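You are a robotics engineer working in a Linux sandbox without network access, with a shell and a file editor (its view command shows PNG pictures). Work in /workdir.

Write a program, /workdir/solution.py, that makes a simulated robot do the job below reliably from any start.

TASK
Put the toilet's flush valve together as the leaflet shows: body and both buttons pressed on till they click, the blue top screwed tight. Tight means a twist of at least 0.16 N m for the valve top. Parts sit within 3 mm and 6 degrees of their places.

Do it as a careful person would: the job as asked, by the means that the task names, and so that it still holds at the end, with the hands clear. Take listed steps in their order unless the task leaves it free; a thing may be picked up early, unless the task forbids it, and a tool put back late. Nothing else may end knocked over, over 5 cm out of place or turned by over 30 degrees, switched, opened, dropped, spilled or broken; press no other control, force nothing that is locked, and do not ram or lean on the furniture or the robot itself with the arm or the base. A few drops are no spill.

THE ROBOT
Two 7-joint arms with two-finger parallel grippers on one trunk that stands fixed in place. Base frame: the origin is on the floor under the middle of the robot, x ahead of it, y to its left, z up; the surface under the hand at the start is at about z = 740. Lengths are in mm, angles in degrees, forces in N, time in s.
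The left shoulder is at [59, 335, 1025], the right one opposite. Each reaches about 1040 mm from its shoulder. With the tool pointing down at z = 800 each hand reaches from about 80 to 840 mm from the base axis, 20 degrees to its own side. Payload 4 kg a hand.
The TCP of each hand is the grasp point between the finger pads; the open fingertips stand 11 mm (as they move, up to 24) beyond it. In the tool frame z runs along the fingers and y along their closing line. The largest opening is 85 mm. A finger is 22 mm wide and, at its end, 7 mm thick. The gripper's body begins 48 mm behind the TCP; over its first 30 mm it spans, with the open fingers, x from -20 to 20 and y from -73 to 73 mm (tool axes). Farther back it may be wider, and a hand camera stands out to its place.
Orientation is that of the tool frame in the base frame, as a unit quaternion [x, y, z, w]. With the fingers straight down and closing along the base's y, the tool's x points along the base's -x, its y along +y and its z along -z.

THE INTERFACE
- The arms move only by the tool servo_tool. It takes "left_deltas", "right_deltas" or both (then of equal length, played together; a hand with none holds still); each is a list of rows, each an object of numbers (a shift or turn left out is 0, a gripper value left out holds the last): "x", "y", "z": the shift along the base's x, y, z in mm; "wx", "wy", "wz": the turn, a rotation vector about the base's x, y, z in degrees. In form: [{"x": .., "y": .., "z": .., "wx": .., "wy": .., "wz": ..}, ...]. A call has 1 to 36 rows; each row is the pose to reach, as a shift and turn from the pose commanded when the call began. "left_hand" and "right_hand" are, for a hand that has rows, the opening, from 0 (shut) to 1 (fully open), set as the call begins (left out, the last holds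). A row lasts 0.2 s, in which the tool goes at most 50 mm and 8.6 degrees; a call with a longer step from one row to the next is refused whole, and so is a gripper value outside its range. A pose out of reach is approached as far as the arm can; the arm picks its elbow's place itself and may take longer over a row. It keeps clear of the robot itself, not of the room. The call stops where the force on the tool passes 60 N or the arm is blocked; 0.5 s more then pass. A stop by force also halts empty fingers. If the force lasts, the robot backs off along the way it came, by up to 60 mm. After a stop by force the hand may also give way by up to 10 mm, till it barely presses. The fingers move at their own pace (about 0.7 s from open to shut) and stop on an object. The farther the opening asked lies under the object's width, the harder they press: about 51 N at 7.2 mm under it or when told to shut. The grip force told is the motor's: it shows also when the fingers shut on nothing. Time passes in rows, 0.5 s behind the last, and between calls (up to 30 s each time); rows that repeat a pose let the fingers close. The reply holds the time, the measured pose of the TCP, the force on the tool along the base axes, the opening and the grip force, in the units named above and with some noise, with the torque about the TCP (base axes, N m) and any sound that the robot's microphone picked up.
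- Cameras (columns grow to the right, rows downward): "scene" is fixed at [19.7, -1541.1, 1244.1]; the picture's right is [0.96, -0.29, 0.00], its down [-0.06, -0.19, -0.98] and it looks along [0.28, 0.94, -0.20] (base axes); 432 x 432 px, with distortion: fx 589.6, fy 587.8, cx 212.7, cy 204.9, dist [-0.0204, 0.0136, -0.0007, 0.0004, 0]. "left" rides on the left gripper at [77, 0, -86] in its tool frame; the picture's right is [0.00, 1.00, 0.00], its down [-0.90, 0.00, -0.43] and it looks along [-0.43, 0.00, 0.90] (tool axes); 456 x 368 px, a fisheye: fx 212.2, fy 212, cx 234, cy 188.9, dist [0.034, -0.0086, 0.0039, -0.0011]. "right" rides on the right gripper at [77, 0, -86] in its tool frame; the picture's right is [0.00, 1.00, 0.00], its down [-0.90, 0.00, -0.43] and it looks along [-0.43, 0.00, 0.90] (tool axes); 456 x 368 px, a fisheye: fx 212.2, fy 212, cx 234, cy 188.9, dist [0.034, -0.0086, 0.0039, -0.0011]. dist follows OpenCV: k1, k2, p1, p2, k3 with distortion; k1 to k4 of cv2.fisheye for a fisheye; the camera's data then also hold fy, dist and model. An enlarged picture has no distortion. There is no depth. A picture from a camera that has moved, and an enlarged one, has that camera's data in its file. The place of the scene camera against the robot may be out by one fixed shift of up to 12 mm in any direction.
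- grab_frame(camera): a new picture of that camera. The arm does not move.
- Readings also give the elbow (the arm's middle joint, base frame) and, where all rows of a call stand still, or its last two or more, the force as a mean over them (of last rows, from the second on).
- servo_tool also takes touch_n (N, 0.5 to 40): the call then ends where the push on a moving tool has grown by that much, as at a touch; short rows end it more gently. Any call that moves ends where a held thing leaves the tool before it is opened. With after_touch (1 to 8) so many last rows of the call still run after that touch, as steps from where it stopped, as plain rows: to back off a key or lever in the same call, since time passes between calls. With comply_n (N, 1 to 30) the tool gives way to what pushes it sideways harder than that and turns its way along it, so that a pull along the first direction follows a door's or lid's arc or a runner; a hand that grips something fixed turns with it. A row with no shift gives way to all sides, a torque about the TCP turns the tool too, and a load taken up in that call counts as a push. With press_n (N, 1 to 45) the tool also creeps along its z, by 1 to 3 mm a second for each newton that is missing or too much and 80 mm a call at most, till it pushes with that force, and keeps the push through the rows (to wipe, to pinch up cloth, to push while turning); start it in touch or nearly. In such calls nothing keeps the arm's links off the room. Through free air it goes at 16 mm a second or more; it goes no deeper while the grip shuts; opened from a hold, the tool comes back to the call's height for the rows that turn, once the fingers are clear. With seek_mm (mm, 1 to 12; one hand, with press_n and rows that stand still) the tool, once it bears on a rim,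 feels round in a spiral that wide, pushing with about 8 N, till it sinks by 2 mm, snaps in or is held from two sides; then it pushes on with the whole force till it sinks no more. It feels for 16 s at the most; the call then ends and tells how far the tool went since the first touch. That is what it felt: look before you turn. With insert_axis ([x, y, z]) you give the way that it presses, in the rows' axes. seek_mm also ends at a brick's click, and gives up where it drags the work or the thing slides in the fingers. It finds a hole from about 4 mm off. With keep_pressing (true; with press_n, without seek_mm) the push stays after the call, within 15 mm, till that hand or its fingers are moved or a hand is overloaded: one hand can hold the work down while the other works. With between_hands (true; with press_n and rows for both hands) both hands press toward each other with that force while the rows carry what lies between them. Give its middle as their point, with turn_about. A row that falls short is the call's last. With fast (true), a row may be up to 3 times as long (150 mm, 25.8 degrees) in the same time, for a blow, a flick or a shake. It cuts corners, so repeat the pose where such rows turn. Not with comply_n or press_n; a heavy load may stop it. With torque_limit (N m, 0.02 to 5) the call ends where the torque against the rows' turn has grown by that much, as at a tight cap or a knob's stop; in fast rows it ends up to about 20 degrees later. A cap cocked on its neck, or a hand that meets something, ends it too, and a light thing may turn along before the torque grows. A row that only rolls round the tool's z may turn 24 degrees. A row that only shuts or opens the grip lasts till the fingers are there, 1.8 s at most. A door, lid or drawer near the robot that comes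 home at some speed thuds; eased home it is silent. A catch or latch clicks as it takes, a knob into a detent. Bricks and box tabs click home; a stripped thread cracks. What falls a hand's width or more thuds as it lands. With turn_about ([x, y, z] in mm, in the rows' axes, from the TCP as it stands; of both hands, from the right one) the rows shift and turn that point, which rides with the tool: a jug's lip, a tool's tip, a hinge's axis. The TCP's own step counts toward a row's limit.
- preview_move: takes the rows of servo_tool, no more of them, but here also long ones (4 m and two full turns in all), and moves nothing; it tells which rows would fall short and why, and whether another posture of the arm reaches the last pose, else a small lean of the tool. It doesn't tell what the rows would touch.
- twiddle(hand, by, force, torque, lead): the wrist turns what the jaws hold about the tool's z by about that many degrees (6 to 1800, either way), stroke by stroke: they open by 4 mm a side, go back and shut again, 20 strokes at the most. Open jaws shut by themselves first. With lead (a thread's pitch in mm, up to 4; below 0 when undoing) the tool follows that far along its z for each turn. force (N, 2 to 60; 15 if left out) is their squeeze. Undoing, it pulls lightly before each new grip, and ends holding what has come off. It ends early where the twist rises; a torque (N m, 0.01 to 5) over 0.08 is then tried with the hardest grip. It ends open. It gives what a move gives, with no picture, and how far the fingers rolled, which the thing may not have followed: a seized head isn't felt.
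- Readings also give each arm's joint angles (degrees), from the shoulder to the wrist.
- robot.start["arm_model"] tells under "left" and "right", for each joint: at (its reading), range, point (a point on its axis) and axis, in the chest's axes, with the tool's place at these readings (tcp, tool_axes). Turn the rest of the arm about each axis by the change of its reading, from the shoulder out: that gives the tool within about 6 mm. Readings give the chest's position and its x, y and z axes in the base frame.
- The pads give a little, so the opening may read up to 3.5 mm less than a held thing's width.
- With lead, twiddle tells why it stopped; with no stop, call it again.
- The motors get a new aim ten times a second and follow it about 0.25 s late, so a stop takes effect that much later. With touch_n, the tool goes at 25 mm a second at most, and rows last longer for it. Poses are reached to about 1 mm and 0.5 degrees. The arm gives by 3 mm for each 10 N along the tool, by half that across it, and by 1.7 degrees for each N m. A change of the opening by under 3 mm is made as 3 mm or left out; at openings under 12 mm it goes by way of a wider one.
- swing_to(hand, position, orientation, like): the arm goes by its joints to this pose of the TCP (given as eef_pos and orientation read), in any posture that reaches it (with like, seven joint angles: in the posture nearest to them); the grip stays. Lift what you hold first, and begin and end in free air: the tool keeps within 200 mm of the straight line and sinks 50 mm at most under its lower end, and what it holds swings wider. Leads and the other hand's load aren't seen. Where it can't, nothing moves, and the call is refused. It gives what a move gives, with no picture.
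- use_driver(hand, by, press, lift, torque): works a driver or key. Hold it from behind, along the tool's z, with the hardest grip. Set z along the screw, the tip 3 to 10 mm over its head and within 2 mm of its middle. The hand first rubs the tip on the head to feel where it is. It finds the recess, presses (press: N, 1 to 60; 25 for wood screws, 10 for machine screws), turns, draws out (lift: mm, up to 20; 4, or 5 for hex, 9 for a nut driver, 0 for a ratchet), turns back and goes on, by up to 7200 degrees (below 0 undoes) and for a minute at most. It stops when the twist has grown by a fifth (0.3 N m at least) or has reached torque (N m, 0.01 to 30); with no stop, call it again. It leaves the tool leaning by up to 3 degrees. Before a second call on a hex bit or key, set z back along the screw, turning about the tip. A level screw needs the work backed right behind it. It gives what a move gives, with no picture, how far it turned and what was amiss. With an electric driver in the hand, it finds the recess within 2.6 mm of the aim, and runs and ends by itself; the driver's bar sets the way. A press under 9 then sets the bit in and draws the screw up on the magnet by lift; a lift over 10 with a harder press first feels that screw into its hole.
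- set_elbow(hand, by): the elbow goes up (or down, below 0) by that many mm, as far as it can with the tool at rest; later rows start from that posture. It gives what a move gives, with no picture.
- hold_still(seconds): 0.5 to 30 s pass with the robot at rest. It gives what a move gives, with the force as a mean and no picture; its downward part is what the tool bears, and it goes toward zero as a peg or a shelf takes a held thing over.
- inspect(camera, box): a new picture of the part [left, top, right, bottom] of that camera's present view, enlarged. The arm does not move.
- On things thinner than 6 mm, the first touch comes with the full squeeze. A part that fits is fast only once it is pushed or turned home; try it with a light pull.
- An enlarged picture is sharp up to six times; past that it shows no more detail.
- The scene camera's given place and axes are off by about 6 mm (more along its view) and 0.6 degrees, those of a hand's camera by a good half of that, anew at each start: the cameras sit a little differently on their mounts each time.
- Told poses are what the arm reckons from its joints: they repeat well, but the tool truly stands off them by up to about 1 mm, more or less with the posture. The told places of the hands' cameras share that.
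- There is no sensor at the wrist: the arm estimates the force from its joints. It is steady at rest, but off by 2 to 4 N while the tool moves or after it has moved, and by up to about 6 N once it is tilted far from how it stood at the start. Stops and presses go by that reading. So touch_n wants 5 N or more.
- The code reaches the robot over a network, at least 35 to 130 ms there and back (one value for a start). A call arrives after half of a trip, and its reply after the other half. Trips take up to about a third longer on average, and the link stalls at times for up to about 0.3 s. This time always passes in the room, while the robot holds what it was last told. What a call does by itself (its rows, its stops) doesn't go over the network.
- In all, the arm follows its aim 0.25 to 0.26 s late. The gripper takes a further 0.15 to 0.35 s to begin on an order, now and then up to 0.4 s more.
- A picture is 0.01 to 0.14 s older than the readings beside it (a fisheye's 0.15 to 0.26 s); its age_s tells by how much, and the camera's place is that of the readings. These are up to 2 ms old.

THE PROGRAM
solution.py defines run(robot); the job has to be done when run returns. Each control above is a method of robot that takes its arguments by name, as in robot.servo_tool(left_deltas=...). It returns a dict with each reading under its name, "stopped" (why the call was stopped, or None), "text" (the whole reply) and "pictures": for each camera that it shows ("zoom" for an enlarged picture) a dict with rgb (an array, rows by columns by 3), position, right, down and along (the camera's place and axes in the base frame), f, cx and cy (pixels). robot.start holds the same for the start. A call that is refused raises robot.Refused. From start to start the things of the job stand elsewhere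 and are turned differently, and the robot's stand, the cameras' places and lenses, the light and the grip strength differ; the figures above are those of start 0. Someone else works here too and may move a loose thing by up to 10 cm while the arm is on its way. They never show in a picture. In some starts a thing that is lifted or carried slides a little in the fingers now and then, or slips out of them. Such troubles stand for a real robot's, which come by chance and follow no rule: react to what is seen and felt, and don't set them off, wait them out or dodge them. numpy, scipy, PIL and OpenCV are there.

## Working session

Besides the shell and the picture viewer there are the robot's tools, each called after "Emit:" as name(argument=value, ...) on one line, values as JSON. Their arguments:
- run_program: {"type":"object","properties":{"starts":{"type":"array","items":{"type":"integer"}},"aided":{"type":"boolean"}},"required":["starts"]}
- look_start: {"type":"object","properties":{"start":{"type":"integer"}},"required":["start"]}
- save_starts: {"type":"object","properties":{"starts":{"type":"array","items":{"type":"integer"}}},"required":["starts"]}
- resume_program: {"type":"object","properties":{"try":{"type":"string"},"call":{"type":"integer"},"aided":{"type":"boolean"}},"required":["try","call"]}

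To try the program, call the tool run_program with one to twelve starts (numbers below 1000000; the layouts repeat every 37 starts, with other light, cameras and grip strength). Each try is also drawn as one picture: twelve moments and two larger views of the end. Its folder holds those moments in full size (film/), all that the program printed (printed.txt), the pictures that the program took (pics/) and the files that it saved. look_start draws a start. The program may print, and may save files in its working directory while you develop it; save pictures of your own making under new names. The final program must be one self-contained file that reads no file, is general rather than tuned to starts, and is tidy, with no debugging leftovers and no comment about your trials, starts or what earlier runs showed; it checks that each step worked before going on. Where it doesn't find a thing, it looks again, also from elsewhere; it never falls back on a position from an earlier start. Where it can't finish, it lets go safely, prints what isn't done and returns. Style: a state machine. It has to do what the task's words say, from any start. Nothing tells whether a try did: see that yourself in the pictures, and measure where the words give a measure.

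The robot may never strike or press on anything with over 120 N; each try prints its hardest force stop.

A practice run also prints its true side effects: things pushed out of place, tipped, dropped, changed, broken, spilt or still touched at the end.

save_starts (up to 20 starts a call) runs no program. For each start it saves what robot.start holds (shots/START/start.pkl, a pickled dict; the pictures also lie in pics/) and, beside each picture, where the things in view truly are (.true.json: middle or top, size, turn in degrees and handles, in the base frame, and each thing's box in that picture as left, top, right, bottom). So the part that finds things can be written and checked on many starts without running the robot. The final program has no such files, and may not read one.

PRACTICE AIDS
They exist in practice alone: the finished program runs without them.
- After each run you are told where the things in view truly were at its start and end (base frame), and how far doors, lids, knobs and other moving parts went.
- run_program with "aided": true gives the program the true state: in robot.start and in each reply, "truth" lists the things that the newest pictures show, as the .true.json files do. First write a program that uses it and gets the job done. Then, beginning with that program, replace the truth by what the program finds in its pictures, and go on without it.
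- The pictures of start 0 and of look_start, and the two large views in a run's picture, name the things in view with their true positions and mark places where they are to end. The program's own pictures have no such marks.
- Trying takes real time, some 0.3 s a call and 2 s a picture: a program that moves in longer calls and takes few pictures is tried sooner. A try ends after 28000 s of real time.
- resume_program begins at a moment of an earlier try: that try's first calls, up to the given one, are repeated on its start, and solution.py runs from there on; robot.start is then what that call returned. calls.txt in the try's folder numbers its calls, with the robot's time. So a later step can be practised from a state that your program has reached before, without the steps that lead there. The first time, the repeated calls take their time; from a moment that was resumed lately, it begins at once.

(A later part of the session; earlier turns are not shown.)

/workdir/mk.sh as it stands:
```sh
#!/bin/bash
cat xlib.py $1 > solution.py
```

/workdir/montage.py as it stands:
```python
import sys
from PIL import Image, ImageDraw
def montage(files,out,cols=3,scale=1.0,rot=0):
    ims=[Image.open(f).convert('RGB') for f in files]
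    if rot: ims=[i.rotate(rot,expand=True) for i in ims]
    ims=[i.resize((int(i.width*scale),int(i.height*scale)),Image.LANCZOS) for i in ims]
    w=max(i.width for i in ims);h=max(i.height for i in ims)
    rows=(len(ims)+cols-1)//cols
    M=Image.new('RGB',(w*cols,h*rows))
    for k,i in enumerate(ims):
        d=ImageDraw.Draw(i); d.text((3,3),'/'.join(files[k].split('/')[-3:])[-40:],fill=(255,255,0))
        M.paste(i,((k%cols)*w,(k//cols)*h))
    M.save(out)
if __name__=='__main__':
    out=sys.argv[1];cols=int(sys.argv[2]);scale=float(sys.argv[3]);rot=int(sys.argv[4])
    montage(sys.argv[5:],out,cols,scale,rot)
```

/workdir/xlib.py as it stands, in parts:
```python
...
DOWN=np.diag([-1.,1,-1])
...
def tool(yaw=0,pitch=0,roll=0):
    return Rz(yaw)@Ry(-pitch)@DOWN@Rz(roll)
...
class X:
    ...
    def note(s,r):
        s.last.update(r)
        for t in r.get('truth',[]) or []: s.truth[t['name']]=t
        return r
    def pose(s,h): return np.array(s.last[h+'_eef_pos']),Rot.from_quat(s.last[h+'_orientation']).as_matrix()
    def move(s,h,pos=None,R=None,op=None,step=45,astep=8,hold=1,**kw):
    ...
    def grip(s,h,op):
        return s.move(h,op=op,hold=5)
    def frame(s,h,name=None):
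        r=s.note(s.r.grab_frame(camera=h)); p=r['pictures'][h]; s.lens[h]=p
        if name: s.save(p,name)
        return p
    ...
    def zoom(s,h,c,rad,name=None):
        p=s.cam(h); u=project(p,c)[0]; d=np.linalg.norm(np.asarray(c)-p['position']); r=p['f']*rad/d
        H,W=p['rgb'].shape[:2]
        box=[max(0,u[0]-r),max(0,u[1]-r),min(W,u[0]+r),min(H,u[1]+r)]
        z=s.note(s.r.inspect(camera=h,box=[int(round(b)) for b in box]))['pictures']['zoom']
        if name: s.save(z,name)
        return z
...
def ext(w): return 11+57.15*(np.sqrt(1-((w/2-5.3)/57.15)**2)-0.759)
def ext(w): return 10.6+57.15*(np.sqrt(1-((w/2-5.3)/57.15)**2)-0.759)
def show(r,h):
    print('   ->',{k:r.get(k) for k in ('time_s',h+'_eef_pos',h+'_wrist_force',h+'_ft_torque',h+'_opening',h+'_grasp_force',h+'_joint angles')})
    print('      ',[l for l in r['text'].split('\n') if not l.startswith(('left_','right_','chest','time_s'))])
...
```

Emit:
resume_program(try="005_start0", call=48, aided=true)

```text
start 0: the program ran to its end; ended at 134 s after 45 calls; force stops 0; side effects: fv top is still touched; picture: runs/006_start0/film.png
truly, at the start (base frame, mm): valve outlet middle [441.0, 35.0, 784.0], turned -133.0 degrees; outlet washer middle [373.0, 171.0, 759.0], turned -87.0 degrees; lift tube middle [554.0, 60.0, 790.0], turned -158.0 degrees; ring float middle [398.0, 268.0, 765.0], turned -87.0 degrees; valve body middle [491.0, 191.0, 777.0], turned -53.0 degrees; valve top middle [326.0, 56.0, 762.0], turned -106.0 degrees; large flush button middle [497.0, -178.0, 756.0], turned -57.0 degrees; small flush button middle [584.0, -150.0, 756.0], turned 166.0 degrees; flush valve board middle [450.0, 55.0, 752.0], turned -87.0 degrees; flush valve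 leaflet middle [774.0, -104.0, 873.0], turned -86.0 degrees
truly, at the end (base frame, mm): valve outlet middle [440.0, 36.0, 785.0], turned -131.0 degrees; outlet washer middle [439.0, 37.0, 782.0], turned -86.0 degrees; ring float middle [440.0, 35.0, 806.0], turned -83.0 degrees; valve body middle [440.0, 36.0, 819.0], turned 121.0 degrees; valve top middle [441.0, 35.0, 885.0], turned -106.0 degrees; large flush button middle [497.0, -179.0, 756.0], turned -57.0 degrees; small flush button middle [584.0, -151.0, 756.0], turned 166.0 degrees; flush valve board middle [450.0, 55.0, 752.0], turned -87.0 degrees; flush valve leaflet middle [774.0, -104.0, 873.0], turned -86.0 degrees; pumice box middle [410.0, 5.0, 462.0], turned -180.0 degrees; scent sachets box middle [518.0, 5.0, 463.0], turned -180.0 degrees; bath salts box middle [410.0, -95.0, 466.0], turned -180.0 degrees
truly, parts that move: brown carton right top flap turns from 90 (shut) to 0 (open) degrees: -0 at the start, -0 to -0 on the way, -0 at the end; brown carton back wall turns from 90 (shut) to 0 (open) degrees: 178 at the start, 178 to 178 on the way, 178 at the end
 'left_joint angles': [20.3, 40.7, -27.7, 95.2, 23.6, 49.4, 12.4]}
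       ["left joints allow a turn about the tool's z of: [200.0, -260.0]"]
bottom z 740.6726915124328
   TRUTH {'name': 'valve body', 'centre': [443.0, 34.0, 818.0], 'size': [58.0, 58.0, 108.0], 'yaw': 121.0, 'tilt': 0, 'foot_top_z': [764.0, 872.0]}
   TRUTH {'name': 'valve outlet', 'centre': [443.0, 34.0, 784.0], 'size': [80.0, 80.0, 72.0], 'yaw': -131.0, 'tilt': 0, 'foot_top_z': [748.0, 820.0]}
left move err [-0.8 -0.2  0.2] 0.1 F [-0.7, -2.2, -0.1] open 80.8 0.1 stop None pics [] t 118.1
left move err [ -2.1   3.1 -18.3] 0.6 F [0.5, -0.9, -1.1] open 80.8 0.0 stop None pics [] t 119.7
   TRUTH {'name': 'valve body', 'centre': [441.0, 34.0, 818.0], 'size': [58.0, 58.0, 108.0], 'yaw': 121.0, 'tilt': 0, 'foot_top_z': [764.0, 872.0]}
   TRUTH {'name': 'valve outlet', 'centre': [441.0, 34.0, 784.0], 'size': [80.0, 80.0, 72.0], 'yaw': -131.0, 'tilt': 0, 'foot_top_z': [748.0, 820.0]}
left move err [-0.7  0.8 -0.3] 0.3 F [-0.6, -2.3, 0.7] open 80.8 0.2 stop None pics [] t 121.6
left move err [ 0.4 -0.3 -0.5] 0.4 F [-0.7, -1.6, 0.1] open 80.8 0.2 stop None pics [] t 123.2
left move err [0.1 0.1 0.5] 0.3 F [1.2, -2.2, 0.6] open 58.0 50.4 stop None pics [] t 125.7
left move err [ 0.3 -0.5  0.3] 0.2 F [0.5, -2.0, -1.7] open 58.0 50.3 stop None pics [] t 127.1
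left move err [-0.1  0.2 -0.5] 0.2 F [-0.7, -3.3, -1.4] open 58.0 50.1 stop None pics [] t 128.6
left move err [-0.3  0.2 19.7] 0.2 F [0.9, -1.3, 1.8] open 58.0 50.1 stop stopped in row 15 (left hand): the force on the tool changed by as much as was asked; the commanded pose now lies on the row's line, as far along as the tool got pics [] t 132.5
   -> {'time_s': 132.5, 'left_eef_pos': [440.7, 35.2, 891.9], 'left_wrist_force': [0.9, -1.3, 1.8], 'left_ft_torque': [0.02, 0.11, 0.11], 'left_opening': 58.0, 'left_grasp_force': 50.1, 'left_joint angles': [18.5, 35.9, -30.3, 92.0, 20.5, 57.6, 15.1]}
       ["left joints allow a turn about the tool's z of: [190.0, -260.0]", "stopped in row 15 (left hand): the force on the tool changed by as much as was asked; the commanded pose now lies on the row's line, as far along as the tool got"]
bottom z 869.6726915124328
   TRUTH {'name': 'valve top', 'centre': [441.0, 35.0, 885.0], 'size': [59.0, 59.0, 29.0], 'yaw': -106.0, 'tilt': 1, 'foot_top_z': [869.0, 900.0]}
   TRUTH {'name': 'valve body', 'centre': [440.0, 36.0, 819.0], 'size': [58.0, 58.0, 108.0], 'yaw': 121.0, 'tilt': 1, 'foot_top_z': [764.0, 873.0]}
```

```bash
cd /workdir/runs/006_start0; head -50 printed.txt | sed 's/left_//g; s/"left joints allow[^"]*"//; s/pics \[\]//' | cut -c1-220 | grep -v "^ *\[\]$"; python3 ../../montage.py /workdir/m.png 4 0.9 180 body_side.png body_up.png body_g.png body_h.png body_h2.png body_p.png top_h.png
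```

```text
left move err [0.7 0.3 0.8] 0.3 F [0.9, -4.4, -1.2] open 56.4 49.5 stop None  t 73.9
   -> {'time_s': 73.9, 'eef_pos': [528.8, 206.6, 880.2], 'wrist_force': [0.9, -4.4, -1.2], 'ft_torque': [0.22, 0.08, 0.11], 'opening': 56.4, 'grasp_force': 49.5, 'joint angles': [-60.1, 75.6, -63.4, 111.6, -21.3, 25.5, 1
left move err [-0.4  0.4 -1. ] 0.2 F [1.5, -3.8, 1.1] open 56.4 50.4 stop None  t 75.4
left move err [-0.4  0.1  7.4] 0.4 F [1.0, -4.6, 1.4] open 56.4 49.6 stop stopped in row 7 (left hand): the force on the tool changed by as much as was asked; the commanded pose now lies on the row's line, as far along a
   -> {'time_s': 77.5, 'eef_pos': [527.7, 206.4, 818.8], 'wrist_force': [1.0, -4.6, 1.4], 'ft_torque': [0.49, 0.14, 0.03], 'opening': 56.4, 'grasp_force': 49.6, 'joint angles': [-59.3, 83.4, -59.7, 109.5, -17.5, 24.0, 12
       [, "stopped in row 7 (left hand): the force on the tool changed by as much as was asked; the commanded pose now lies on the row's line, as far along as the tool got"]
left move err [0.  0.  0.1] 0.4 F [2.2, -3.9, -0.6] open 85.2 0.1 stop None  t 79.7
left move err [0.3 0.4 0.6] 0.4 F [1.0, -2.6, -0.4] open 85.2 0.1 stop None  t 80.9
   TRUTH {'name': 'valve body', 'centre': [530.0, 200.0, 802.0], 'size': [58.0, 58.0, 108.0], 'yaw': 117.0, 'tilt': 0, 'foot_top_z': [748.0, 856.0]}
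left move err [-0.4 -0.8 -0.4] 0.4 F [-0.8, -3.0, -0.9] open 85.2 0.1 stop None  t 82.7
left move err [ 0.5  0.1 -0.1] 0.3 F [0.5, -0.5, -1.4] open 85.2 0.0 stop None  t 85.3
left move err [ 0.5 -0.1 -0.3] 0.4 F [0.1, -0.7, 1.5] open 85.2 0.1 stop None  t 87.2
left move err [0.  0.2 0.3] 0.2 F [0.1, -0.6, 1.5] open 57.1 50.1 stop None  t 89.8
left move err [-0.9  0.1  0.4] 0.4 F [1.3, -2.0, 0.0] open 57.1 51.0 stop None  t 91.7
left move err [-0.1 -0.2 -0. ] 0.2 F [1.0, -0.8, -0.4] open 57.1 50.4 stop None  t 93.5
left move err [ 0.5  0.6 -0.4] 0.2 F [0.9, -2.4, 0.3] open 57.1 50.8 stop None  t 96.0
left move err [ 0.5  0.1 10.5] 0.2 F [-0.3, -0.3, 0.5] open 57.1 50.1 stop stopped in row 16 (left hand): the force on the tool changed by as much as was asked; the commanded pose now lies on the row's line, as far along
   -> {'time_s': 100.0, 'eef_pos': [441.5, 35.1, 860.7], 'wrist_force': [-0.3, -0.3, 0.5], 'ft_torque': [0.04, 0.01, 0.09], 'opening': 57.1, 'grasp_force': 50.1, 'joint angles': [19.4, 38.6, -29.0, 93.9, 22.2, 53.5, 13.5
       [, "stopped in row 16 (left hand): the force on the tool changed by as much as was asked; the commanded pose now lies on the row's line, as far along as the tool got"]
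bottom z 765.4726915124329
   -> {'time_s': 101.8, 'eef_pos': [441.9, 34.7, 860.6], 'wrist_force': [-0.8, 1.0, 9.8], 'ft_torque': [0.13, 0.13, 0.1], 'opening': 57.1, 'grasp_force': 50.2, 'joint angles': [19.5, 38.6, -29.0, 93.8, 22.2, 53.5, 13.5]}
bottom z 765.3726915124329
   -> {'time_s': 103.6, 'eef_pos': [442.2, 34.3, 860.3], 'wrist_force': [-1.3, 1.9, 13.3], 'ft_torque': [0.11, 0.14, 0.1], 'opening': 56.9, 'grasp_force': 50.3, 'joint angles': [19.5, 38.6, -29.0, 93.8, 22.3, 53.4, 13.5]
bottom z 765.0726915124328
   -> {'time_s': 105.5, 'eef_pos': [442.5, 33.9, 860.1], 'wrist_force': [-1.0, 1.4, 18.5], 'ft_torque': [0.07, 0.19, 0.08], 'opening': 56.9, 'grasp_force': 50.7, 'joint angles': [19.4, 38.5, -29.0, 94.1, 22.3, 52.9, 13.5
bottom z 764.8726915124329
   -> {'time_s': 107.3, 'eef_pos': [443.1, 32.3, 859.1], 'wrist_force': [-2.4, 0.8, 24.9], 'ft_torque': [0.11, 0.08, 0.1], 'opening': 56.9, 'grasp_force': 49.3, 'joint angles': [19.5, 38.6, -28.9, 94.1, 22.3, 52.5, 13.4]
bottom z 763.8726915124329
   -> {'time_s': 109.1, 'eef_pos': [443.4, 32.3, 859.1], 'wrist_force': [-3.8, 2.2, 29.3], 'ft_torque': [0.07, 0.19, 0.1], 'opening': 56.9, 'grasp_force': 49.1, 'joint angles': [19.3, 38.7, -29.0, 94.0, 22.2, 52.7, 13.6]
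bottom z 763.8726915124329
   -> {'time_s': 111.0, 'eef_pos': [442.9, 32.5, 855.5], 'wrist_force': [-4.9, 3.9, 35.1], 'ft_torque': [0.21, 0.18, 0.12], 'opening': 56.4, 'grasp_force': 48.7, 'joint angles': [19.6, 39.0, -28.7, 94.3, 22.5, 52.1, 13.4
       [, 'heard: snap']
bottom z 760.2726915124329
   -> {'time_s': 112.8, 'eef_pos': [442.9, 32.4, 855.4], 'wrist_force': [-4.0, 4.0, 38.5], 'ft_torque': [0.24, 0.3, 0.11], 'opening': 56.4, 'grasp_force': 48.5, 'joint angles': [19.6, 39.0, -28.8, 94.2, 22.5, 52.1, 13.4]
bottom z 760.1726915124328
   -> {'time_s': 114.7, 'eef_pos': [443.8, 31.3, 835.9], 'wrist_force': [-0.4, -1.1, 31.8], 'ft_torque': [0.29, 0.23, 0.08], 'opening': 56.4, 'grasp_force': 48.9, 'joint angles': [20.3, 40.7, -27.7, 95.2, 23.6, 49.4, 12.
bottom z 740.6726915124328
   TRUTH {'name': 'valve body', 'centre': [443.0, 34.0, 818.0], 'size': [58.0, 58.0, 108.0], 'yaw': 121.0, 'tilt': 0, 'foot_top_z': [764.0, 872.0]}
   TRUTH {'name': 'valve outlet', 'centre': [443.0, 34.0, 784.0], 'size': [80.0, 80.0, 72.0], 'yaw': -131.0, 'tilt': 0, 'foot_top_z': [748.0, 820.0]}
left move err [-0.8 -0.2  0.2] 0.1 F [-0.7, -2.2, -0.1] open 80.8 0.1 stop None  t 118.1
left move err [ -2.1   3.1 -18.3] 0.6 F [0.5, -0.9, -1.1] open 80.8 0.0 stop None  t 119.7
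   TRUTH {'name': 'valve body', 'centre': [441.0, 34.0, 818.0], 'size': [58.0, 58.0, 108.0], 'yaw': 121.0, 'tilt': 0, 'foot_top_z': [764.0, 872.0]}
```

View /workdir/m.png

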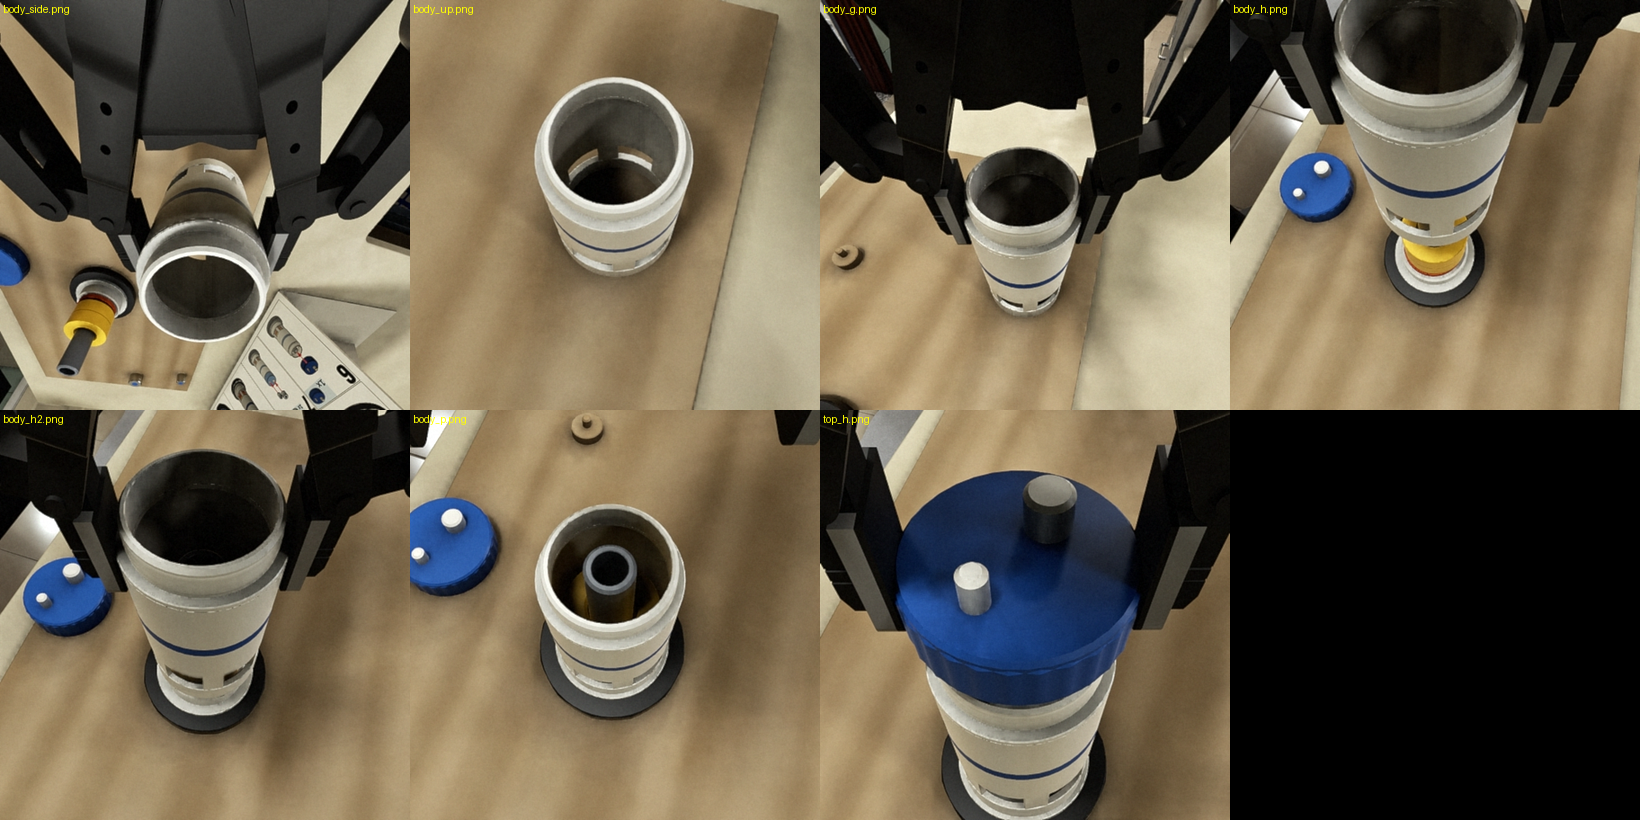

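```bash
cd /workdir && tail -3 runs/006_start0/calls.txt; cat > e5.py <<'EOF'
def run(robot):
    x=X(robot); h='left'
    x.frame('left'); x.note(robot.hold_still(seconds=.5))
    e=ext(58)+3
    def st():
        x.zoom(h,[441,35,820],70); t=x.truth
        print('      TRUTH',[(t[n]['centre'],t[n]['yaw'],t[n]['tilt']) for n in ('valve top','valve body','valve outlet')])
    r=x.note(robot.servo_tool(left_deltas=[{}]*6,press_n=10)); show(r,h); print('bottom z',r['left_eef_pos'][2]-e)
    r=x.note(robot.servo_tool(left_deltas=[dict(wz=10*i) for i in range(1,13)],press_n=10)); show(r,h); print('bottom z',r['left_eef_pos'][2]-e); st()
    for k in range(3):
        r=x.note(robot.servo_tool(left_deltas=[dict(wz=-10*i) for i in range(1,10)],press_n=10)); show(r,h); print('bottom z',r['left_eef_pos'][2]-e); st()
    x.zoom(h,[441,35,860],50,'top_1')
    x.note(robot.hold_still(seconds=.5))
EOF
./mk.sh e5.py
```

```text
91 132.5 s servo_tool
92 132.7 s grab_frame
93 133.8 s hold_still
```

Emit:
resume_program(try="006_start0", call=93, aided=true)

```text
start 0: the program ran to its end; ended at 152 s after 13 calls; force stops 0; side effects: fv top is still touched; picture: runs/007_start0/film.png
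truly, at the start (base frame, mm): valve outlet middle [441.0, 35.0, 784.0], turned -133.0 degrees; outlet washer middle [373.0, 171.0, 759.0], turned -87.0 degrees; lift tube middle [554.0, 60.0, 790.0], turned -158.0 degrees; ring float middle [398.0, 268.0, 765.0], turned -87.0 degrees; valve body middle [491.0, 191.0, 777.0], turned -53.0 degrees; valve top middle [326.0, 56.0, 762.0], turned -106.0 degrees; large flush button middle [497.0, -178.0, 756.0], turned -57.0 degrees; small flush button middle [584.0, -150.0, 756.0], turned 166.0 degrees; flush valve board middle [450.0, 55.0, 752.0], turned -87.0 degrees; flush valve leaflet middle [774.0, -104.0, 873.0], turned -86.0 degrees
truly, at the end (base frame, mm): valve outlet middle [442.0, 35.0, 784.0], turned -14.0 degrees; outlet washer middle [442.0, 34.0, 781.0], turned 30.0 degrees; ring float middle [443.0, 35.0, 805.0], turned 33.0 degrees; valve body middle [442.0, 34.0, 818.0], turned -123.0 degrees; valve top middle [442.0, 34.0, 882.0], turned 104.0 degrees; large flush button middle [497.0, -179.0, 756.0], turned -57.0 degrees; small flush button middle [584.0, -151.0, 756.0], turned 166.0 degrees; flush valve board middle [450.0, 55.0, 752.0], turned -87.0 degrees; flush valve leaflet middle [774.0, -104.0, 873.0], turned -86.0 degrees; pumice box middle [410.0, 5.0, 462.0], turned -180.0 degrees; scent sachets box middle [518.0, 5.0, 463.0], turned -180.0 degrees; bath salts box middle [410.0, -95.0, 466.0], turned -180.0 degrees
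truly, parts that move: brown carton back wall turns from 90 (shut) to 0 (open) degrees: 178 at the start, 178 to 178 on the way, 178 at the end
   -> {'time_s': 136.9, 'left_eef_pos': [440.6, 35.2, 891.9], 'left_wrist_force': [-0.6, 0.3, 9.2], 'left_ft_torque': [0.03, 0.14, 0.12], 'left_opening': 57.6, 'left_grasp_force': 50.3, 'left_joint angles': [18.5, 35.9, -30.3, 92.1, 20.5, 57.5, 15.1]}
       ["left joints allow a turn about the tool's z of: [190.0, -260.0]"]
bottom z 869.6726915124328
   -> {'time_s': 140.7, 'left_eef_pos': [442.5, 35.3, 891.6], 'left_wrist_force': [0.7, -1.2, 10.1], 'left_ft_torque': [0.42, 0.1, -0.16], 'left_opening': 57.6, 'left_grasp_force': 50.5, 'left_joint angles': [39.4, 32.3, 2.7, 92.6, -1.5, 55.2, -86.1]}
       ["left joints allow a turn about the tool's z of: [310.0, -140.0]"]
bottom z 869.3726915124329
      TRUTH [([442.0, 35.0, 884.0], 14.0, 0), ([442.0, 35.0, 818.0], -121.0, 0), ([442.0, 35.0, 784.0], -13.0, 0)]
   -> {'time_s': 143.8, 'left_eef_pos': [442.7, 34.9, 890.4], 'left_wrist_force': [1.6, -0.6, 10.0], 'left_ft_torque': [0.13, 0.25, 0.11], 'left_opening': 57.6, 'left_grasp_force': 50.1, 'left_joint angles': [24.6, 34.2, -20.4, 92.2, 13.9, 56.0, -9.6]}
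       ["left joints allow a turn about the tool's z of: [220.0, -230.0]"]
bottom z 868.1726915124328
      TRUTH [([442.0, 35.0, 883.0], -76.0, 0), ([442.0, 35.0, 818.0], -122.0, 0), ([442.0, 35.0, 784.0], -14.0, 0)]
   -> {'time_s': 146.9, 'left_eef_pos': [442.4, 35.0, 890.0], 'left_wrist_force': [1.0, -3.1, 9.2], 'left_ft_torque': [0.44, 0.16, 0.03], 'left_opening': 57.6, 'left_grasp_force': 50.4, 'left_joint angles': [11.2, 40.0, -43.5, 91.6, 30.4, 60.6, 66.6]}
       ["left joints allow a turn about the tool's z of: [130.0, -320.0]"]
bottom z 867.7726915124329
      TRUTH [([442.0, 35.0, 882.0], -166.0, 0), ([442.0, 35.0, 818.0], -122.0, 0), ([442.0, 35.0, 784.0], -14.0, 0)]
   -> {'time_s': 150.1, 'left_eef_pos': [442.2, 34.7, 889.0], 'left_wrist_force': [0.8, -0.4, 11.5], 'left_ft_torque': [0.15, 0.12, 0.06], 'left_opening': 57.6, 'left_grasp_force': 50.0, 'left_joint angles': [2.6, 49.4, -64.2, 91.5, 46.9, 69.5, 143.5]}
       ["left joints allow a turn about the tool's z of: [40.0, -360.0]"]
bottom z 866.7726915124329
      TRUTH [([442.0, 34.0, 882.0], 104.0, 0), ([442.0, 34.0, 818.0], -123.0, 0), ([442.0, 35.0, 784.0], -14.0, 0)]
```

```bash
cd /workdir; cat > pr.sh <<'EOF'
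#!/bin/bash
d=$(ls -d runs/* | tail -1); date; echo $d
cat $d/printed.txt | sed 's/left_//g; s/right_//g; s/"[a-z]* joints allow[^"]*"//; s/pics \[\]//; s/; the commanded pose now lies on the row.s line, as far along as the tool got//' | cut -c1-${1:-260} | grep -v "^ *\[\]$"
EOF
chmod +x pr.sh; ./pr.sh
```

```text
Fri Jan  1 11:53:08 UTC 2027
runs/007_start0
   -> {'time_s': 136.9, 'eef_pos': [440.6, 35.2, 891.9], 'wrist_force': [-0.6, 0.3, 9.2], 'ft_torque': [0.03, 0.14, 0.12], 'opening': 57.6, 'grasp_force': 50.3, 'joint angles': [18.5, 35.9, -30.3, 92.1, 20.5, 57.5, 15.1]}
bottom z 869.6726915124328
   -> {'time_s': 140.7, 'eef_pos': [442.5, 35.3, 891.6], 'wrist_force': [0.7, -1.2, 10.1], 'ft_torque': [0.42, 0.1, -0.16], 'opening': 57.6, 'grasp_force': 50.5, 'joint angles': [39.4, 32.3, 2.7, 92.6, -1.5, 55.2, -86.1]}
bottom z 869.3726915124329
      TRUTH [([442.0, 35.0, 884.0], 14.0, 0), ([442.0, 35.0, 818.0], -121.0, 0), ([442.0, 35.0, 784.0], -13.0, 0)]
   -> {'time_s': 143.8, 'eef_pos': [442.7, 34.9, 890.4], 'wrist_force': [1.6, -0.6, 10.0], 'ft_torque': [0.13, 0.25, 0.11], 'opening': 57.6, 'grasp_force': 50.1, 'joint angles': [24.6, 34.2, -20.4, 92.2, 13.9, 56.0, -9.6]}
bottom z 868.1726915124328
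      TRUTH [([442.0, 35.0, 883.0], -76.0, 0), ([442.0, 35.0, 818.0], -122.0, 0), ([442.0, 35.0, 784.0], -14.0, 0)]
   -> {'time_s': 146.9, 'eef_pos': [442.4, 35.0, 890.0], 'wrist_force': [1.0, -3.1, 9.2], 'ft_torque': [0.44, 0.16, 0.03], 'opening': 57.6, 'grasp_force': 50.4, 'joint angles': [11.2, 40.0, -43.5, 91.6, 30.4, 60.6, 66.6]}
bottom z 867.7726915124329
      TRUTH [([442.0, 35.0, 882.0], -166.0, 0), ([442.0, 35.0, 818.0], -122.0, 0), ([442.0, 35.0, 784.0], -14.0, 0)]
   -> {'time_s': 150.1, 'eef_pos': [442.2, 34.7, 889.0], 'wrist_force': [0.8, -0.4, 11.5], 'ft_torque': [0.15, 0.12, 0.06], 'opening': 57.6, 'grasp_force': 50.0, 'joint angles': [2.6, 49.4, -64.2, 91.5, 46.9, 69.5, 143.5]}
bottom z 866.7726915124329
      TRUTH [([442.0, 34.0, 882.0], 104.0, 0), ([442.0, 34.0, 818.0], -123.0, 0), ([442.0, 35.0, 784.0], -14.0, 0)]
```

```bash
cd /workdir && tail -1 runs/007_start0/calls.txt; cat > e6.py <<'EOF'
def run(robot):
    x=X(robot); h='left'
    x.frame('left'); x.note(robot.hold_still(seconds=.5))
    e=ext(58)+3
    def st():
        x.zoom(h,[441,35,820],70); t=x.truth
        print('      TRUTH',[(t[n]['centre'],t[n]['yaw'],t[n]['tilt']) for n in ('valve top','valve body','valve outlet')])
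    def s2(r): print(r['time_s'],r['left_eef_pos'],'yaw',round(Rot.from_matrix(x.pose(h)[1]@DOWN).as_euler('zyx',degrees=True)[0],1),r['left_wrist_force'],r['left_ft_torque'],r['left_opening'],[l[:150] for l in r['text'].split('\n') if not l.startswith(('left','right','chest','time_s'))])
    for k in range(7):
        x.grip(h,70)
        r=x.note(robot.servo_tool(left_deltas=[dict(wz=20*i) for i in range(1,13)])); s2(r)
        x.grip(h,0)
        r=x.note(robot.servo_tool(left_deltas=[{}]*4,press_n=25)); s2(r)
        r=x.note(robot.servo_tool(left_deltas=[dict(wz=-10*i) for i in range(1,25)],press_n=25,torque_limit=0.15)); s2(r); st()
        if r['stopped']: break
    r=x.note(robot.hold_still(seconds=1)); s2(r)
    for k in range(14):
        r=x.note(robot.servo_tool(left_deltas=[dict(wz=-4)]*5,press_n=35)); s2(r)
        if k%2: st()
EOF
./mk.sh e6.py
```

```text
106 151.6 s hold_still
```

Emit:
resume_program(try="007_start0", call=106, aided=true)

```text
start 0: the program ran to its end; ended at 207 s after 36 calls; force stops 0; side effects: fv body is still touched; fv top is still touched; picture: runs/008_start0/film.png
truly, at the start (base frame, mm): valve outlet middle [441.0, 35.0, 784.0], turned -133.0 degrees; outlet washer middle [373.0, 171.0, 759.0], turned -87.0 degrees; lift tube middle [554.0, 60.0, 790.0], turned -158.0 degrees; ring float middle [398.0, 268.0, 765.0], turned -87.0 degrees; valve body middle [491.0, 191.0, 777.0], turned -53.0 degrees; valve top middle [326.0, 56.0, 762.0], turned -106.0 degrees; large flush button middle [497.0, -178.0, 756.0], turned -57.0 degrees; small flush button middle [584.0, -150.0, 756.0], turned 166.0 degrees; flush valve board middle [450.0, 55.0, 752.0], turned -87.0 degrees; flush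 valve leaflet middle [774.0, -104.0, 873.0], turned -86.0 degrees
truly, at the end (base frame, mm): valve outlet middle [447.0, 33.0, 784.0], turned -66.0 degrees; outlet washer middle [447.0, 33.0, 781.0], turned -22.0 degrees; ring float middle [448.0, 33.0, 805.0], turned -19.0 degrees; valve body middle [447.0, 33.0, 818.0], turned -175.0 degrees; valve top middle [447.0, 33.0, 880.0], turned 164.0 degrees; large flush button middle [497.0, -179.0, 756.0], turned -57.0 degrees; small flush button middle [584.0, -151.0, 756.0], turned 166.0 degrees; flush valve board middle [450.0, 55.0, 752.0], turned -87.0 degrees; flush valve leaflet middle [774.0, -104.0, 873.0], turned -86.0 degrees; pumice box middle [410.0, 5.0, 462.0], turned -180.0 degrees; scent sachets box middle [518.0, 5.0, 463.0], turned -180.0 degrees; bath salts box middle [410.0, -95.0, 466.0], turned -180.0 degrees; cotton buds box middle [522.0, -95.0, 464.0], turned -180.0 degrees; water purifier board middle [780.0, 10.0, 572.0], turned 0.0 degrees
pen 58.0 50.6 stop None pics [] t 179.3
180.7 [441.2, 34.8, 865.9] yaw -160.0 [-4.9, 0.7, 24.4] [0.31, 0.21, 0.08] 58.0 []
181.7 [441.5, 34.4, 865.8] yaw -162.1 [-1.2, -1.6, 0.2] [0.18, -0.09, -0.09] 58.0 ['stopped in row 2 (left hand): the torque grew by the amount asked; the commanded pose is now the measured one']
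      TRUTH [([443.0, 35.0, 880.0], -141.0, 0), ([443.0, 35.0, 818.0], -126.0, 0), ([443.0, 35.0, 784.0], -17.0, 0)]
183.4 [441.7, 34.6, 865.8] yaw -162.1 [-1.0, -1.9, -0.6] [0.14, -0.11, -0.09] 58.0 []
185.1 [443.8, 35.0, 861.3] yaw -165.8 [-3.8, -1.1, 32.1] [0.75, 0.16, 0.03] 58.0 []
186.7 [444.5, 35.2, 855.6] yaw -169.4 [-5.0, 1.6, 31.0] [0.42, -0.05, 0.19] 58.0 []
      TRUTH [([445.0, 35.0, 880.0], -148.0, 0), ([445.0, 35.0, 818.0], -130.0, 0), ([445.0, 35.0, 784.0], -22.0, 0)]
188.5 [445.2, 35.0, 853.5] yaw -173.3 [-1.5, -1.0, 34.6] [0.61, 0.2, 0.2] 58.0 []
190.1 [445.8, 34.8, 853.6] yaw -177.4 [-3.0, -0.4, 35.8] [0.38, -0.15, 0.32] 58.0 []
      TRUTH [([446.0, 35.0, 880.0], -156.0, 0), ([446.0, 35.0, 818.0], -136.0, 0), ([446.0, 35.0, 784.0], -28.0, 0)]
191.9 [446.2, 34.8, 853.6] yaw 178.9 [-1.4, 0.2, 34.9] [0.38, -0.13, 0.34] 58.0 []
193.5 [446.8, 34.9, 853.5] yaw 174.8 [-1.7, -1.0, 34.3] [0.39, -0.26, 0.35] 58.0 []
      TRUTH [([447.0, 35.0, 880.0], -164.0, 0), ([447.0, 35.0, 818.0], -144.0, 0), ([447.0, 35.0, 784.0], -35.0, 0)]
195.3 [446.6, 34.8, 853.5] yaw 170.7 [-2.4, -2.1, 35.7] [0.52, -0.39, 0.32] 58.0 []
196.9 [446.6, 34.7, 853.5] yaw 166.8 [-0.8, 0.7, 35.3] [0.26, 0.0, 0.25] 58.0 []
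      TRUTH [([447.0, 35.0, 880.0], -172.0, 0), ([447.0, 35.0, 818.0], -151.0, 0), ([447.0, 35.0, 784.0], -43.0, 0)]
198.7 [446.6, 34.6, 853.5] yaw 162.7 [-0.6, -2.2, 35.6] [0.6, -0.02, 0.33] 58.0 []
200.3 [446.7, 34.5, 853.5] yaw 158.9 [-1.1, 1.1, 35.6] [0.2, -0.08, 0.34] 58.0 []
      TRUTH [([447.0, 35.0, 880.0], -180.0, 0), ([447.0, 35.0, 818.0], -159.0, 0), ([447.0, 35.0, 784.0], -51.0, 0)]
202.1 [446.9, 34.1, 853.5] yaw 154.8 [-1.2, 0.8, 35.6] [0.24, -0.11, 0.45] 58.0 []
203.7 [447.2, 33.6, 853.5] yaw 150.9 [1.5, -2.6, 33.1] [0.15, 0.05, 0.48] 58.0 []
      TRUTH [([447.0, 34.0, 880.0], 172.0, 0), ([447.0, 34.0, 818.0], -167.0, 0), ([447.0, 34.0, 784.0], -59.0, 0)]
205.5 [447.4, 33.6, 853.5] yaw 146.5 [-1.0, -1.7, 34.6] [0.0, -0.12, 0.43] 58.0 []
207.1 [447.3, 33.3, 853.4] yaw 142.5 [1.1, -1.8, 36.2] [0.2, 0.14, 0.32] 58.0 []
      TRUTH [([447.0, 33.0, 880.0], 164.0, 0), ([447.0, 33.0, 818.0], -175.0, 0), ([447.0, 33.0, 784.0], -66.0, 0)]
```

```bash
cd /workdir; ./pr.sh | grep -v "move err" | head -30
```

```text
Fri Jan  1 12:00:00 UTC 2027
runs/008_start0
159.2 [441.0, 35.3, 883.5] yaw -159.9 [1.6, -3.7, -0.5] [0.38, 0.26, 0.07] 70.8 []
163.1 [441.6, 35.3, 881.5] yaw -159.9 [-4.9, 0.3, 23.2] [0.35, 0.03, 0.14] 58.0 []
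170.0 [442.8, 34.7, 879.5] yaw -40.1 [-2.5, 3.4, 24.7] [-0.05, 0.18, 0.07] 58.0 []
      TRUTH [([442.0, 35.0, 880.0], -138.0, 0), ([442.0, 35.0, 818.0], -123.0, 0), ([442.0, 35.0, 784.0], -15.0, 0)]
176.8 [440.9, 34.8, 866.8] yaw -160.0 [0.0, -0.6, -0.3] [0.07, 0.0, 0.04] 70.3 []
180.7 [441.2, 34.8, 865.9] yaw -160.0 [-4.9, 0.7, 24.4] [0.31, 0.21, 0.08] 58.0 []
181.7 [441.5, 34.4, 865.8] yaw -162.1 [-1.2, -1.6, 0.2] [0.18, -0.09, -0.09] 58.0 ['stopped in row 2 (left hand): the torque grew by the amount asked; the commanded pose is now the measured one']
      TRUTH [([443.0, 35.0, 880.0], -141.0, 0), ([443.0, 35.0, 818.0], -126.0, 0), ([443.0, 35.0, 784.0], -17.0, 0)]
183.4 [441.7, 34.6, 865.8] yaw -162.1 [-1.0, -1.9, -0.6] [0.14, -0.11, -0.09] 58.0 []
185.1 [443.8, 35.0, 861.3] yaw -165.8 [-3.8, -1.1, 32.1] [0.75, 0.16, 0.03] 58.0 []
186.7 [444.5, 35.2, 855.6] yaw -169.4 [-5.0, 1.6, 31.0] [0.42, -0.05, 0.19] 58.0 []
      TRUTH [([445.0, 35.0, 880.0], -148.0, 0), ([445.0, 35.0, 818.0], -130.0, 0), ([445.0, 35.0, 784.0], -22.0, 0)]
188.5 [445.2, 35.0, 853.5] yaw -173.3 [-1.5, -1.0, 34.6] [0.61, 0.2, 0.2] 58.0 []
190.1 [445.8, 34.8, 853.6] yaw -177.4 [-3.0, -0.4, 35.8] [0.38, -0.15, 0.32] 58.0 []
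      TRUTH [([446.0, 35.0, 880.0], -156.0, 0), ([446.0, 35.0, 818.0], -136.0, 0), ([446.0, 35.0, 784.0], -28.0, 0)]
191.9 [446.2, 34.8, 853.6] yaw 178.9 [-1.4, 0.2, 34.9] [0.38, -0.13, 0.34] 58.0 []
193.5 [446.8, 34.9, 853.5] yaw 174.8 [-1.7, -1.0, 34.3] [0.39, -0.26, 0.35] 58.0 []
      TRUTH [([447.0, 35.0, 880.0], -164.0, 0), ([447.0, 35.0, 818.0], -144.0, 0), ([447.0, 35.0, 784.0], -35.0, 0)]
195.3 [446.6, 34.8, 853.5] yaw 170.7 [-2.4, -2.1, 35.7] [0.52, -0.39, 0.32] 58.0 []
196.9 [446.6, 34.7, 853.5] yaw 166.8 [-0.8, 0.7, 35.3] [0.26, 0.0, 0.25] 58.0 []
      TRUTH [([447.0, 35.0, 880.0], -172.0, 0), ([447.0, 35.0, 818.0], -151.0, 0), ([447.0, 35.0, 784.0], -43.0, 0)]
198.7 [446.6, 34.6, 853.5] yaw 162.7 [-0.6, -2.2, 35.6] [0.6, -0.02, 0.33] 58.0 []
200.3 [446.7, 34.5, 853.5] yaw 158.9 [-1.1, 1.1, 35.6] [0.2, -0.08, 0.34] 58.0 []
      TRUTH [([447.0, 35.0, 880.0], -180.0, 0), ([447.0, 35.0, 818.0], -159.0, 0), ([447.0, 35.0, 784.0], -51.0, 0)]
202.1 [446.9, 34.1, 853.5] yaw 154.8 [-1.2, 0.8, 35.6] [0.24, -0.11, 0.45] 58.0 []
203.7 [447.2, 33.6, 853.5] yaw 150.9 [1.5, -2.6, 33.1] [0.15, 0.05, 0.48] 58.0 []
      TRUTH [([447.0, 34.0, 880.0], 172.0, 0), ([447.0, 34.0, 818.0], -167.0, 0), ([447.0, 34.0, 784.0], -59.0, 0)]
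205.5 [447.4, 33.6, 853.5] yaw 146.5 [-1.0, -1.7, 34.6] [0.0, -0.12, 0.43] 58.0 []
```

```bash
cd /workdir && cat > e7.py <<'EOF'
def run(robot):
    x=X(robot); h='left'
    x.frame('left'); x.frame('right'); x.note(robot.hold_still(seconds=.5))
    e=ext(58)+4
    def st():
        x.zoom(h,[441,35,820],70); t=x.truth
        print('      TRUTH',[(t[n]['centre'],t[n]['yaw'],t[n]['tilt']) for n in ('valve top','valve body','valve outlet')])
    def s2(r): print(r['time_s'],r['left_eef_pos'],'yaw',round(Rot.from_matrix(x.pose(h)[1]@DOWN).as_euler('zyx',degrees=True)[0],1),r['left_wrist_force'],r['left_ft_torque'],r['right_ft_torque'],r['left_opening'],[l[:350] for l in r['text'].split('\n') if not l.startswith(('left','right','chest','time_s'))])
    x.note(robot.servo_tool(left_deltas=[dict(z=3)]*2)); x.grip(h,72)
    x.move(h,[442,35,1000],tool(90,0)); x.move(h,[442,35,1000],tool(170,0))
    R=tool(-110,-86); g=np.array([442,34.5,818])-R[:,2]*8
    x.move('right',g-R[:,2]*200+[0,0,200],tool(-110,0))
    r=x.move('right',g-R[:,2]*200+[0,0,200],R); show(r,'right')
    x.zoom('right',[442,35,1070],130,'hand_side')
    r=x.move('right',g-R[:,2]*100,R); show(r,'right'); x.zoom('right',[442,35,820],100,'hold_view')
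    r=x.move('right',g,R); r=x.grip('right',0); show(r,'right')
    x.zoom(h,[442,0,850],130,'hold_top'); x.frame('scene'); x.zoom('scene',[442,0,900],200,'hold_scene')
    x.move(h,[442,34.5,866.8+e],tool(170,0)); st()
    r=x.note(robot.twiddle(hand=h,by=900,lead=3,torque=0.2,force=20)); s2(r); st()
    for tq in (0.2,0.3,0.45,0.6,0.9,1.3):
        r=x.note(robot.twiddle(hand=h,by=200,lead=3,torque=tq,force=20)); print(tq); s2(r); st()
EOF
./mk.sh e7.py
```

```text
(no output)
```

Emit:
resume_program(try="007_start0", call=106, aided=true)

```text
start 0: the program ran to its end; ended at 326 s after 33 calls; force stops 0; side effects: fv body is still touched; picture: runs/009_start0/film.png
truly, at the start (base frame, mm): valve outlet middle [441.0, 35.0, 784.0], turned -133.0 degrees; outlet washer middle [373.0, 171.0, 759.0], turned -87.0 degrees; lift tube middle [554.0, 60.0, 790.0], turned -158.0 degrees; ring float middle [398.0, 268.0, 765.0], turned -87.0 degrees; valve body middle [491.0, 191.0, 777.0], turned -53.0 degrees; valve top middle [326.0, 56.0, 762.0], turned -106.0 degrees; large flush button middle [497.0, -178.0, 756.0], turned -57.0 degrees; small flush button middle [584.0, -150.0, 756.0], turned 166.0 degrees; flush valve board middle [450.0, 55.0, 752.0], turned -87.0 degrees; flush valve leaflet middle [774.0, -104.0, 873.0], turned -86.0 degrees
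truly, at the end (base frame, mm): valve outlet middle [441.0, 35.0, 784.0], turned -14.0 degrees; outlet washer middle [441.0, 35.0, 781.0], turned 30.0 degrees; valve body middle [441.0, 35.0, 818.0], turned -122.0 degrees; valve top middle [442.0, 35.0, 875.0], turned 12.0 degrees; small flush button middle [584.0, -151.0, 756.0], turned 166.0 degrees; flush valve board middle [450.0, 55.0, 752.0], turned -87.0 degrees; flush valve leaflet middle [774.0, -104.0, 873.0], turned -86.0 degrees; pumice box middle [410.0, 5.0, 462.0], turned -180.0 degrees; scent sachets box middle [518.0, 5.0, 463.0], turned -180.0 degrees; bath salts box middle [410.0, -95.0, 466.0], turned -180.0 degrees; cotton buds box middle [522.0, -95.0, 464.0], turned -180.0 degrees; water purifier board middle [780.0, 10.0, 572.0], turned 0.0 degrees; brown carton right top flap middle [660.0, -65.0, 452.0], turned to -0.0 degrees (shut 90.0, open 0.0); valve knob middle [775.0, -122.0, 580.0], turned 0.0 degrees; brown carton back wall middle [695.0, 20.0, 459.0], turned to 178.0 degrees (shut 90.0, open 0.0)
truly, parts that move: brown carton right top flap turns from 90 (shut) to 0 (open) degrees: -0 at the start, -0 to -0 on the way, -0 at the end; brown carton back wall turns from 90 (shut) to 0 (open) degrees: 178 at the start, 178 to 178 on the way, 178 at the end
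n about the tool's z of: [300.0, -170.0]"]
left move err [-0.3 -0.2 -0.5] 0.2 F [-1.2, -1.9, 0.2] open 72.8 0.2 stop None pics [] t 180.5
      TRUTH [([441.0, 35.0, 882.0], 105.0, 0), ([441.0, 35.0, 818.0], -122.0, 0), ([441.0, 35.0, 784.0], -14.0, 0)]
250.2 [442.2, 35.1, 884.1] yaw 84.1 [0.6, -0.1, -1.7] [0.1, 0.15, -0.08] [0.11, -0.07, 0.06] 72.5 ['fingers rolled: 783.0', 'strokes: 7', 'stopped: the twist at the wrist rose to the torque asked for']
      TRUTH [([442.0, 35.0, 875.0], 17.0, 0), ([442.0, 35.0, 818.0], -122.0, 0), ([442.0, 35.0, 784.0], -14.0, 0)]
0.2
262.7 [442.1, 35.0, 884.6] yaw 82.7 [0.1, -2.2, -0.9] [0.32, -0.01, -0.03] [-0.03, -0.07, -0.1] 72.5 ['fingers rolled: 2.0', 'strokes: 2', 'stopped: the twist at the wrist rose to the torque asked for']
      TRUTH [([442.0, 35.0, 875.0], 14.0, 0), ([441.0, 35.0, 818.0], -122.0, 0), ([441.0, 35.0, 784.0], -14.0, 0)]
0.3
275.2 [442.3, 35.1, 885.5] yaw 76.4 [2.1, -2.0, -0.5] [0.23, 0.39, 0.13] [-0.06, -0.11, -0.3] 72.5 ['fingers rolled: 2.0', 'strokes: 2', 'stopped: the twist at the wrist rose to the torque asked for']
      TRUTH [([442.0, 35.0, 875.0], 11.0, 0), ([442.0, 35.0, 818.0], -122.0, 0), ([442.0, 35.0, 784.0], -14.0, 0)]
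0.45
287.8 [442.2, 34.8, 886.1] yaw 66.7 [1.9, 0.1, 0.1] [-0.08, 0.39, 0.02] [-0.01, -0.04, -0.32] 72.8 ['fingers rolled: 8.0', 'strokes: 2', 'stopped: the twist at the wrist rose to the torque asked for']
      TRUTH [([442.0, 35.0, 875.0], 11.0, 0), ([442.0, 35.0, 818.0], -122.0, 0), ([442.0, 35.0, 784.0], -14.0, 0)]
0.6
300.5 [442.8, 33.7, 887.0] yaw 63.8 [0.4, -1.3, -1.5] [0.19, 0.07, -0.06] [0.05, -0.17, -0.27] 72.0 ['fingers rolled: 2.0', 'strokes: 2', 'stopped: the twist at the wrist rose to the torque asked for']
      TRUTH [([442.0, 35.0, 875.0], 11.0, 0), ([442.0, 35.0, 818.0], -122.0, 0), ([442.0, 35.0, 784.0], -14.0, 0)]
0.9
313.0 [442.3, 33.3, 887.4] yaw 59.6 [-1.5, 1.4, -2.4] [-0.25, -0.19, 0.03] [0.24, -0.3, -0.29] 72.5 ['fingers rolled: 1.0', 'strokes: 2', 'stopped: the twist at the wrist rose to the torque asked for']
      TRUTH [([442.0, 35.0, 875.0], 11.0, 0), ([442.0, 35.0, 818.0], -122.0, 0), ([442.0, 35.0, 784.0], -14.0, 0)]
1.3
326.1 [442.4, 33.9, 888.0] yaw 35.0 [-1.2, -0.6, -1.4] [-0.04, -0.06, 0.12] [0.03, -0.01, -0.27] 72.5 ['fingers rolled: 15.0', 'strokes: 2', 'stopped: the twist at the wrist rose to the torque asked for']
      TRUTH [([442.0, 35.0, 875.0], 12.0, 0), ([441.0, 35.0, 818.0], -122.0, 0), ([441.0, 35.0, 784.0], -14.0, 0)]
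```

```bash
cd /workdir; ./pr.sh 450 | head -24; cd $(ls -d runs/* | tail -1); python3 ../../montage.py /workdir/m.png 4 0.95 0 hand_side.png hold_view.png hold_top.png hold_scene.png
```

```text
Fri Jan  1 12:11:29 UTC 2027
runs/009_start0
left move err [-0.3  0.2  0. ] 0.1 F [0.4, -2.2, 0.4] open 72.8 0.1 stop None  t 156.7
left move err [-0.7  0.6 -2.3] 0.2 F [-0.7, -1.0, -1.2] open 72.8 0.1 stop None  t 160.9
left move err [-0.5 -0.6  0. ] 0.2 F [0.9, -2.6, 0.0] open 72.8 0.1 stop None  t 164.0
right move err [-0.2  0.3 -0.3] 0.2 F [-0.8, 0.2, -1.3] open 85.2 0.1 stop None  t 166.6
right move err [ 0.4 -0.2  0.5] 0.4 F [-0.9, -1.5, 1.3] open 85.2 0.1 stop None  t 172.1
   -> {'time_s': 172.1, 'eef_pos': [371.4, -160.7, 1033.0], 'wrist_force': [-0.9, -1.5, 1.3], 'ft_torque': [-0.07, 0.01, -0.14], 'opening': 85.2, 'grasp_force': 0.1, 'joint angles': [-76.7, 86.8, -91.8, 144.1, 37.8, 3.2, 49.2]}
right move err [ 0.3  0.4 -0.5] 0.2 F [-0.7, -1.7, 0.6] open 85.2 0.2 stop None  t 174.4
   -> {'time_s': 174.4, 'eef_pos': [405.5, -66.3, 825.0], 'wrist_force': [-0.7, -1.7, 0.6], 'ft_torque': [0.13, -0.09, 0.03], 'opening': 85.2, 'grasp_force': 0.2, 'joint angles': [-55.8, 108.3, -55.4, 133.3, 56.4, -17.5, 68.8]}
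right move err [-0.8 -0.   0.7] 0.4 F [-2.0, -1.8, 0.8] open 85.2 0.0 stop None  t 176.0
right move err [-0.2 -0.1 -0.1] 0.0 F [-1.7, -2.0, 0.7] open 56.4 50.6 stop None  t 178.5
   -> {'time_s': 178.5, 'eef_pos': [438.3, 26.9, 819.2], 'wrist_force': [-1.7, -2.0, 0.7], 'ft_torque': [0.17, -0.12, -0.08], 'opening': 56.4, 'grasp_force': 50.6, 'joint angles': [-34.5, 107.3, -58.6, 127.0, 45.8, -32.1, 72.7]}
left move err [-0.3 -0.2 -0.5] 0.2 F [-1.2, -1.9, 0.2] open 72.8 0.2 stop None  t 180.5
      TRUTH [([441.0, 35.0, 882.0], 105.0, 0), ([441.0, 35.0, 818.0], -122.0, 0), ([441.0, 35.0, 784.0], -14.0, 0)]
250.2 [442.2, 35.1, 884.1] yaw 84.1 [0.6, -0.1, -1.7] [0.1, 0.15, -0.08] [0.11, -0.07, 0.06] 72.5 ['fingers rolled: 783.0', 'strokes: 7', 'stopped: the twist at the wrist rose to the torque asked for']
      TRUTH [([442.0, 35.0, 875.0], 17.0, 0), ([442.0, 35.0, 818.0], -122.0, 0), ([442.0, 35.0, 784.0], -14.0, 0)]
0.2
262.7 [442.1, 35.0, 884.6] yaw 82.7 [0.1, -2.2, -0.9] [0.32, -0.01, -0.03] [-0.03, -0.07, -0.1] 72.5 ['fingers rolled: 2.0', 'strokes: 2', 'stopped: the twist at the wrist rose to the torque asked for']
      TRUTH [([442.0, 35.0, 875.0], 14.0, 0), ([441.0, 35.0, 818.0], -122.0, 0), ([441.0, 35.0, 784.0], -14.0, 0)]
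0.3
275.2 [442.3, 35.1, 885.5] yaw 76.4 [2.1, -2.0, -0.5] [0.23, 0.39, 0.13] [-0.06, -0.11, -0.3] 72.5 ['fingers rolled: 2.0', 'strokes: 2', 'stopped: the twist at the wrist rose to the torque asked for']
      TRUTH [([442.0, 35.0, 875.0], 11.0, 0), ([442.0, 35.0, 818.0], -122.0, 0), ([442.0, 35.0, 784.0], -14.0, 0)]
0.45
```

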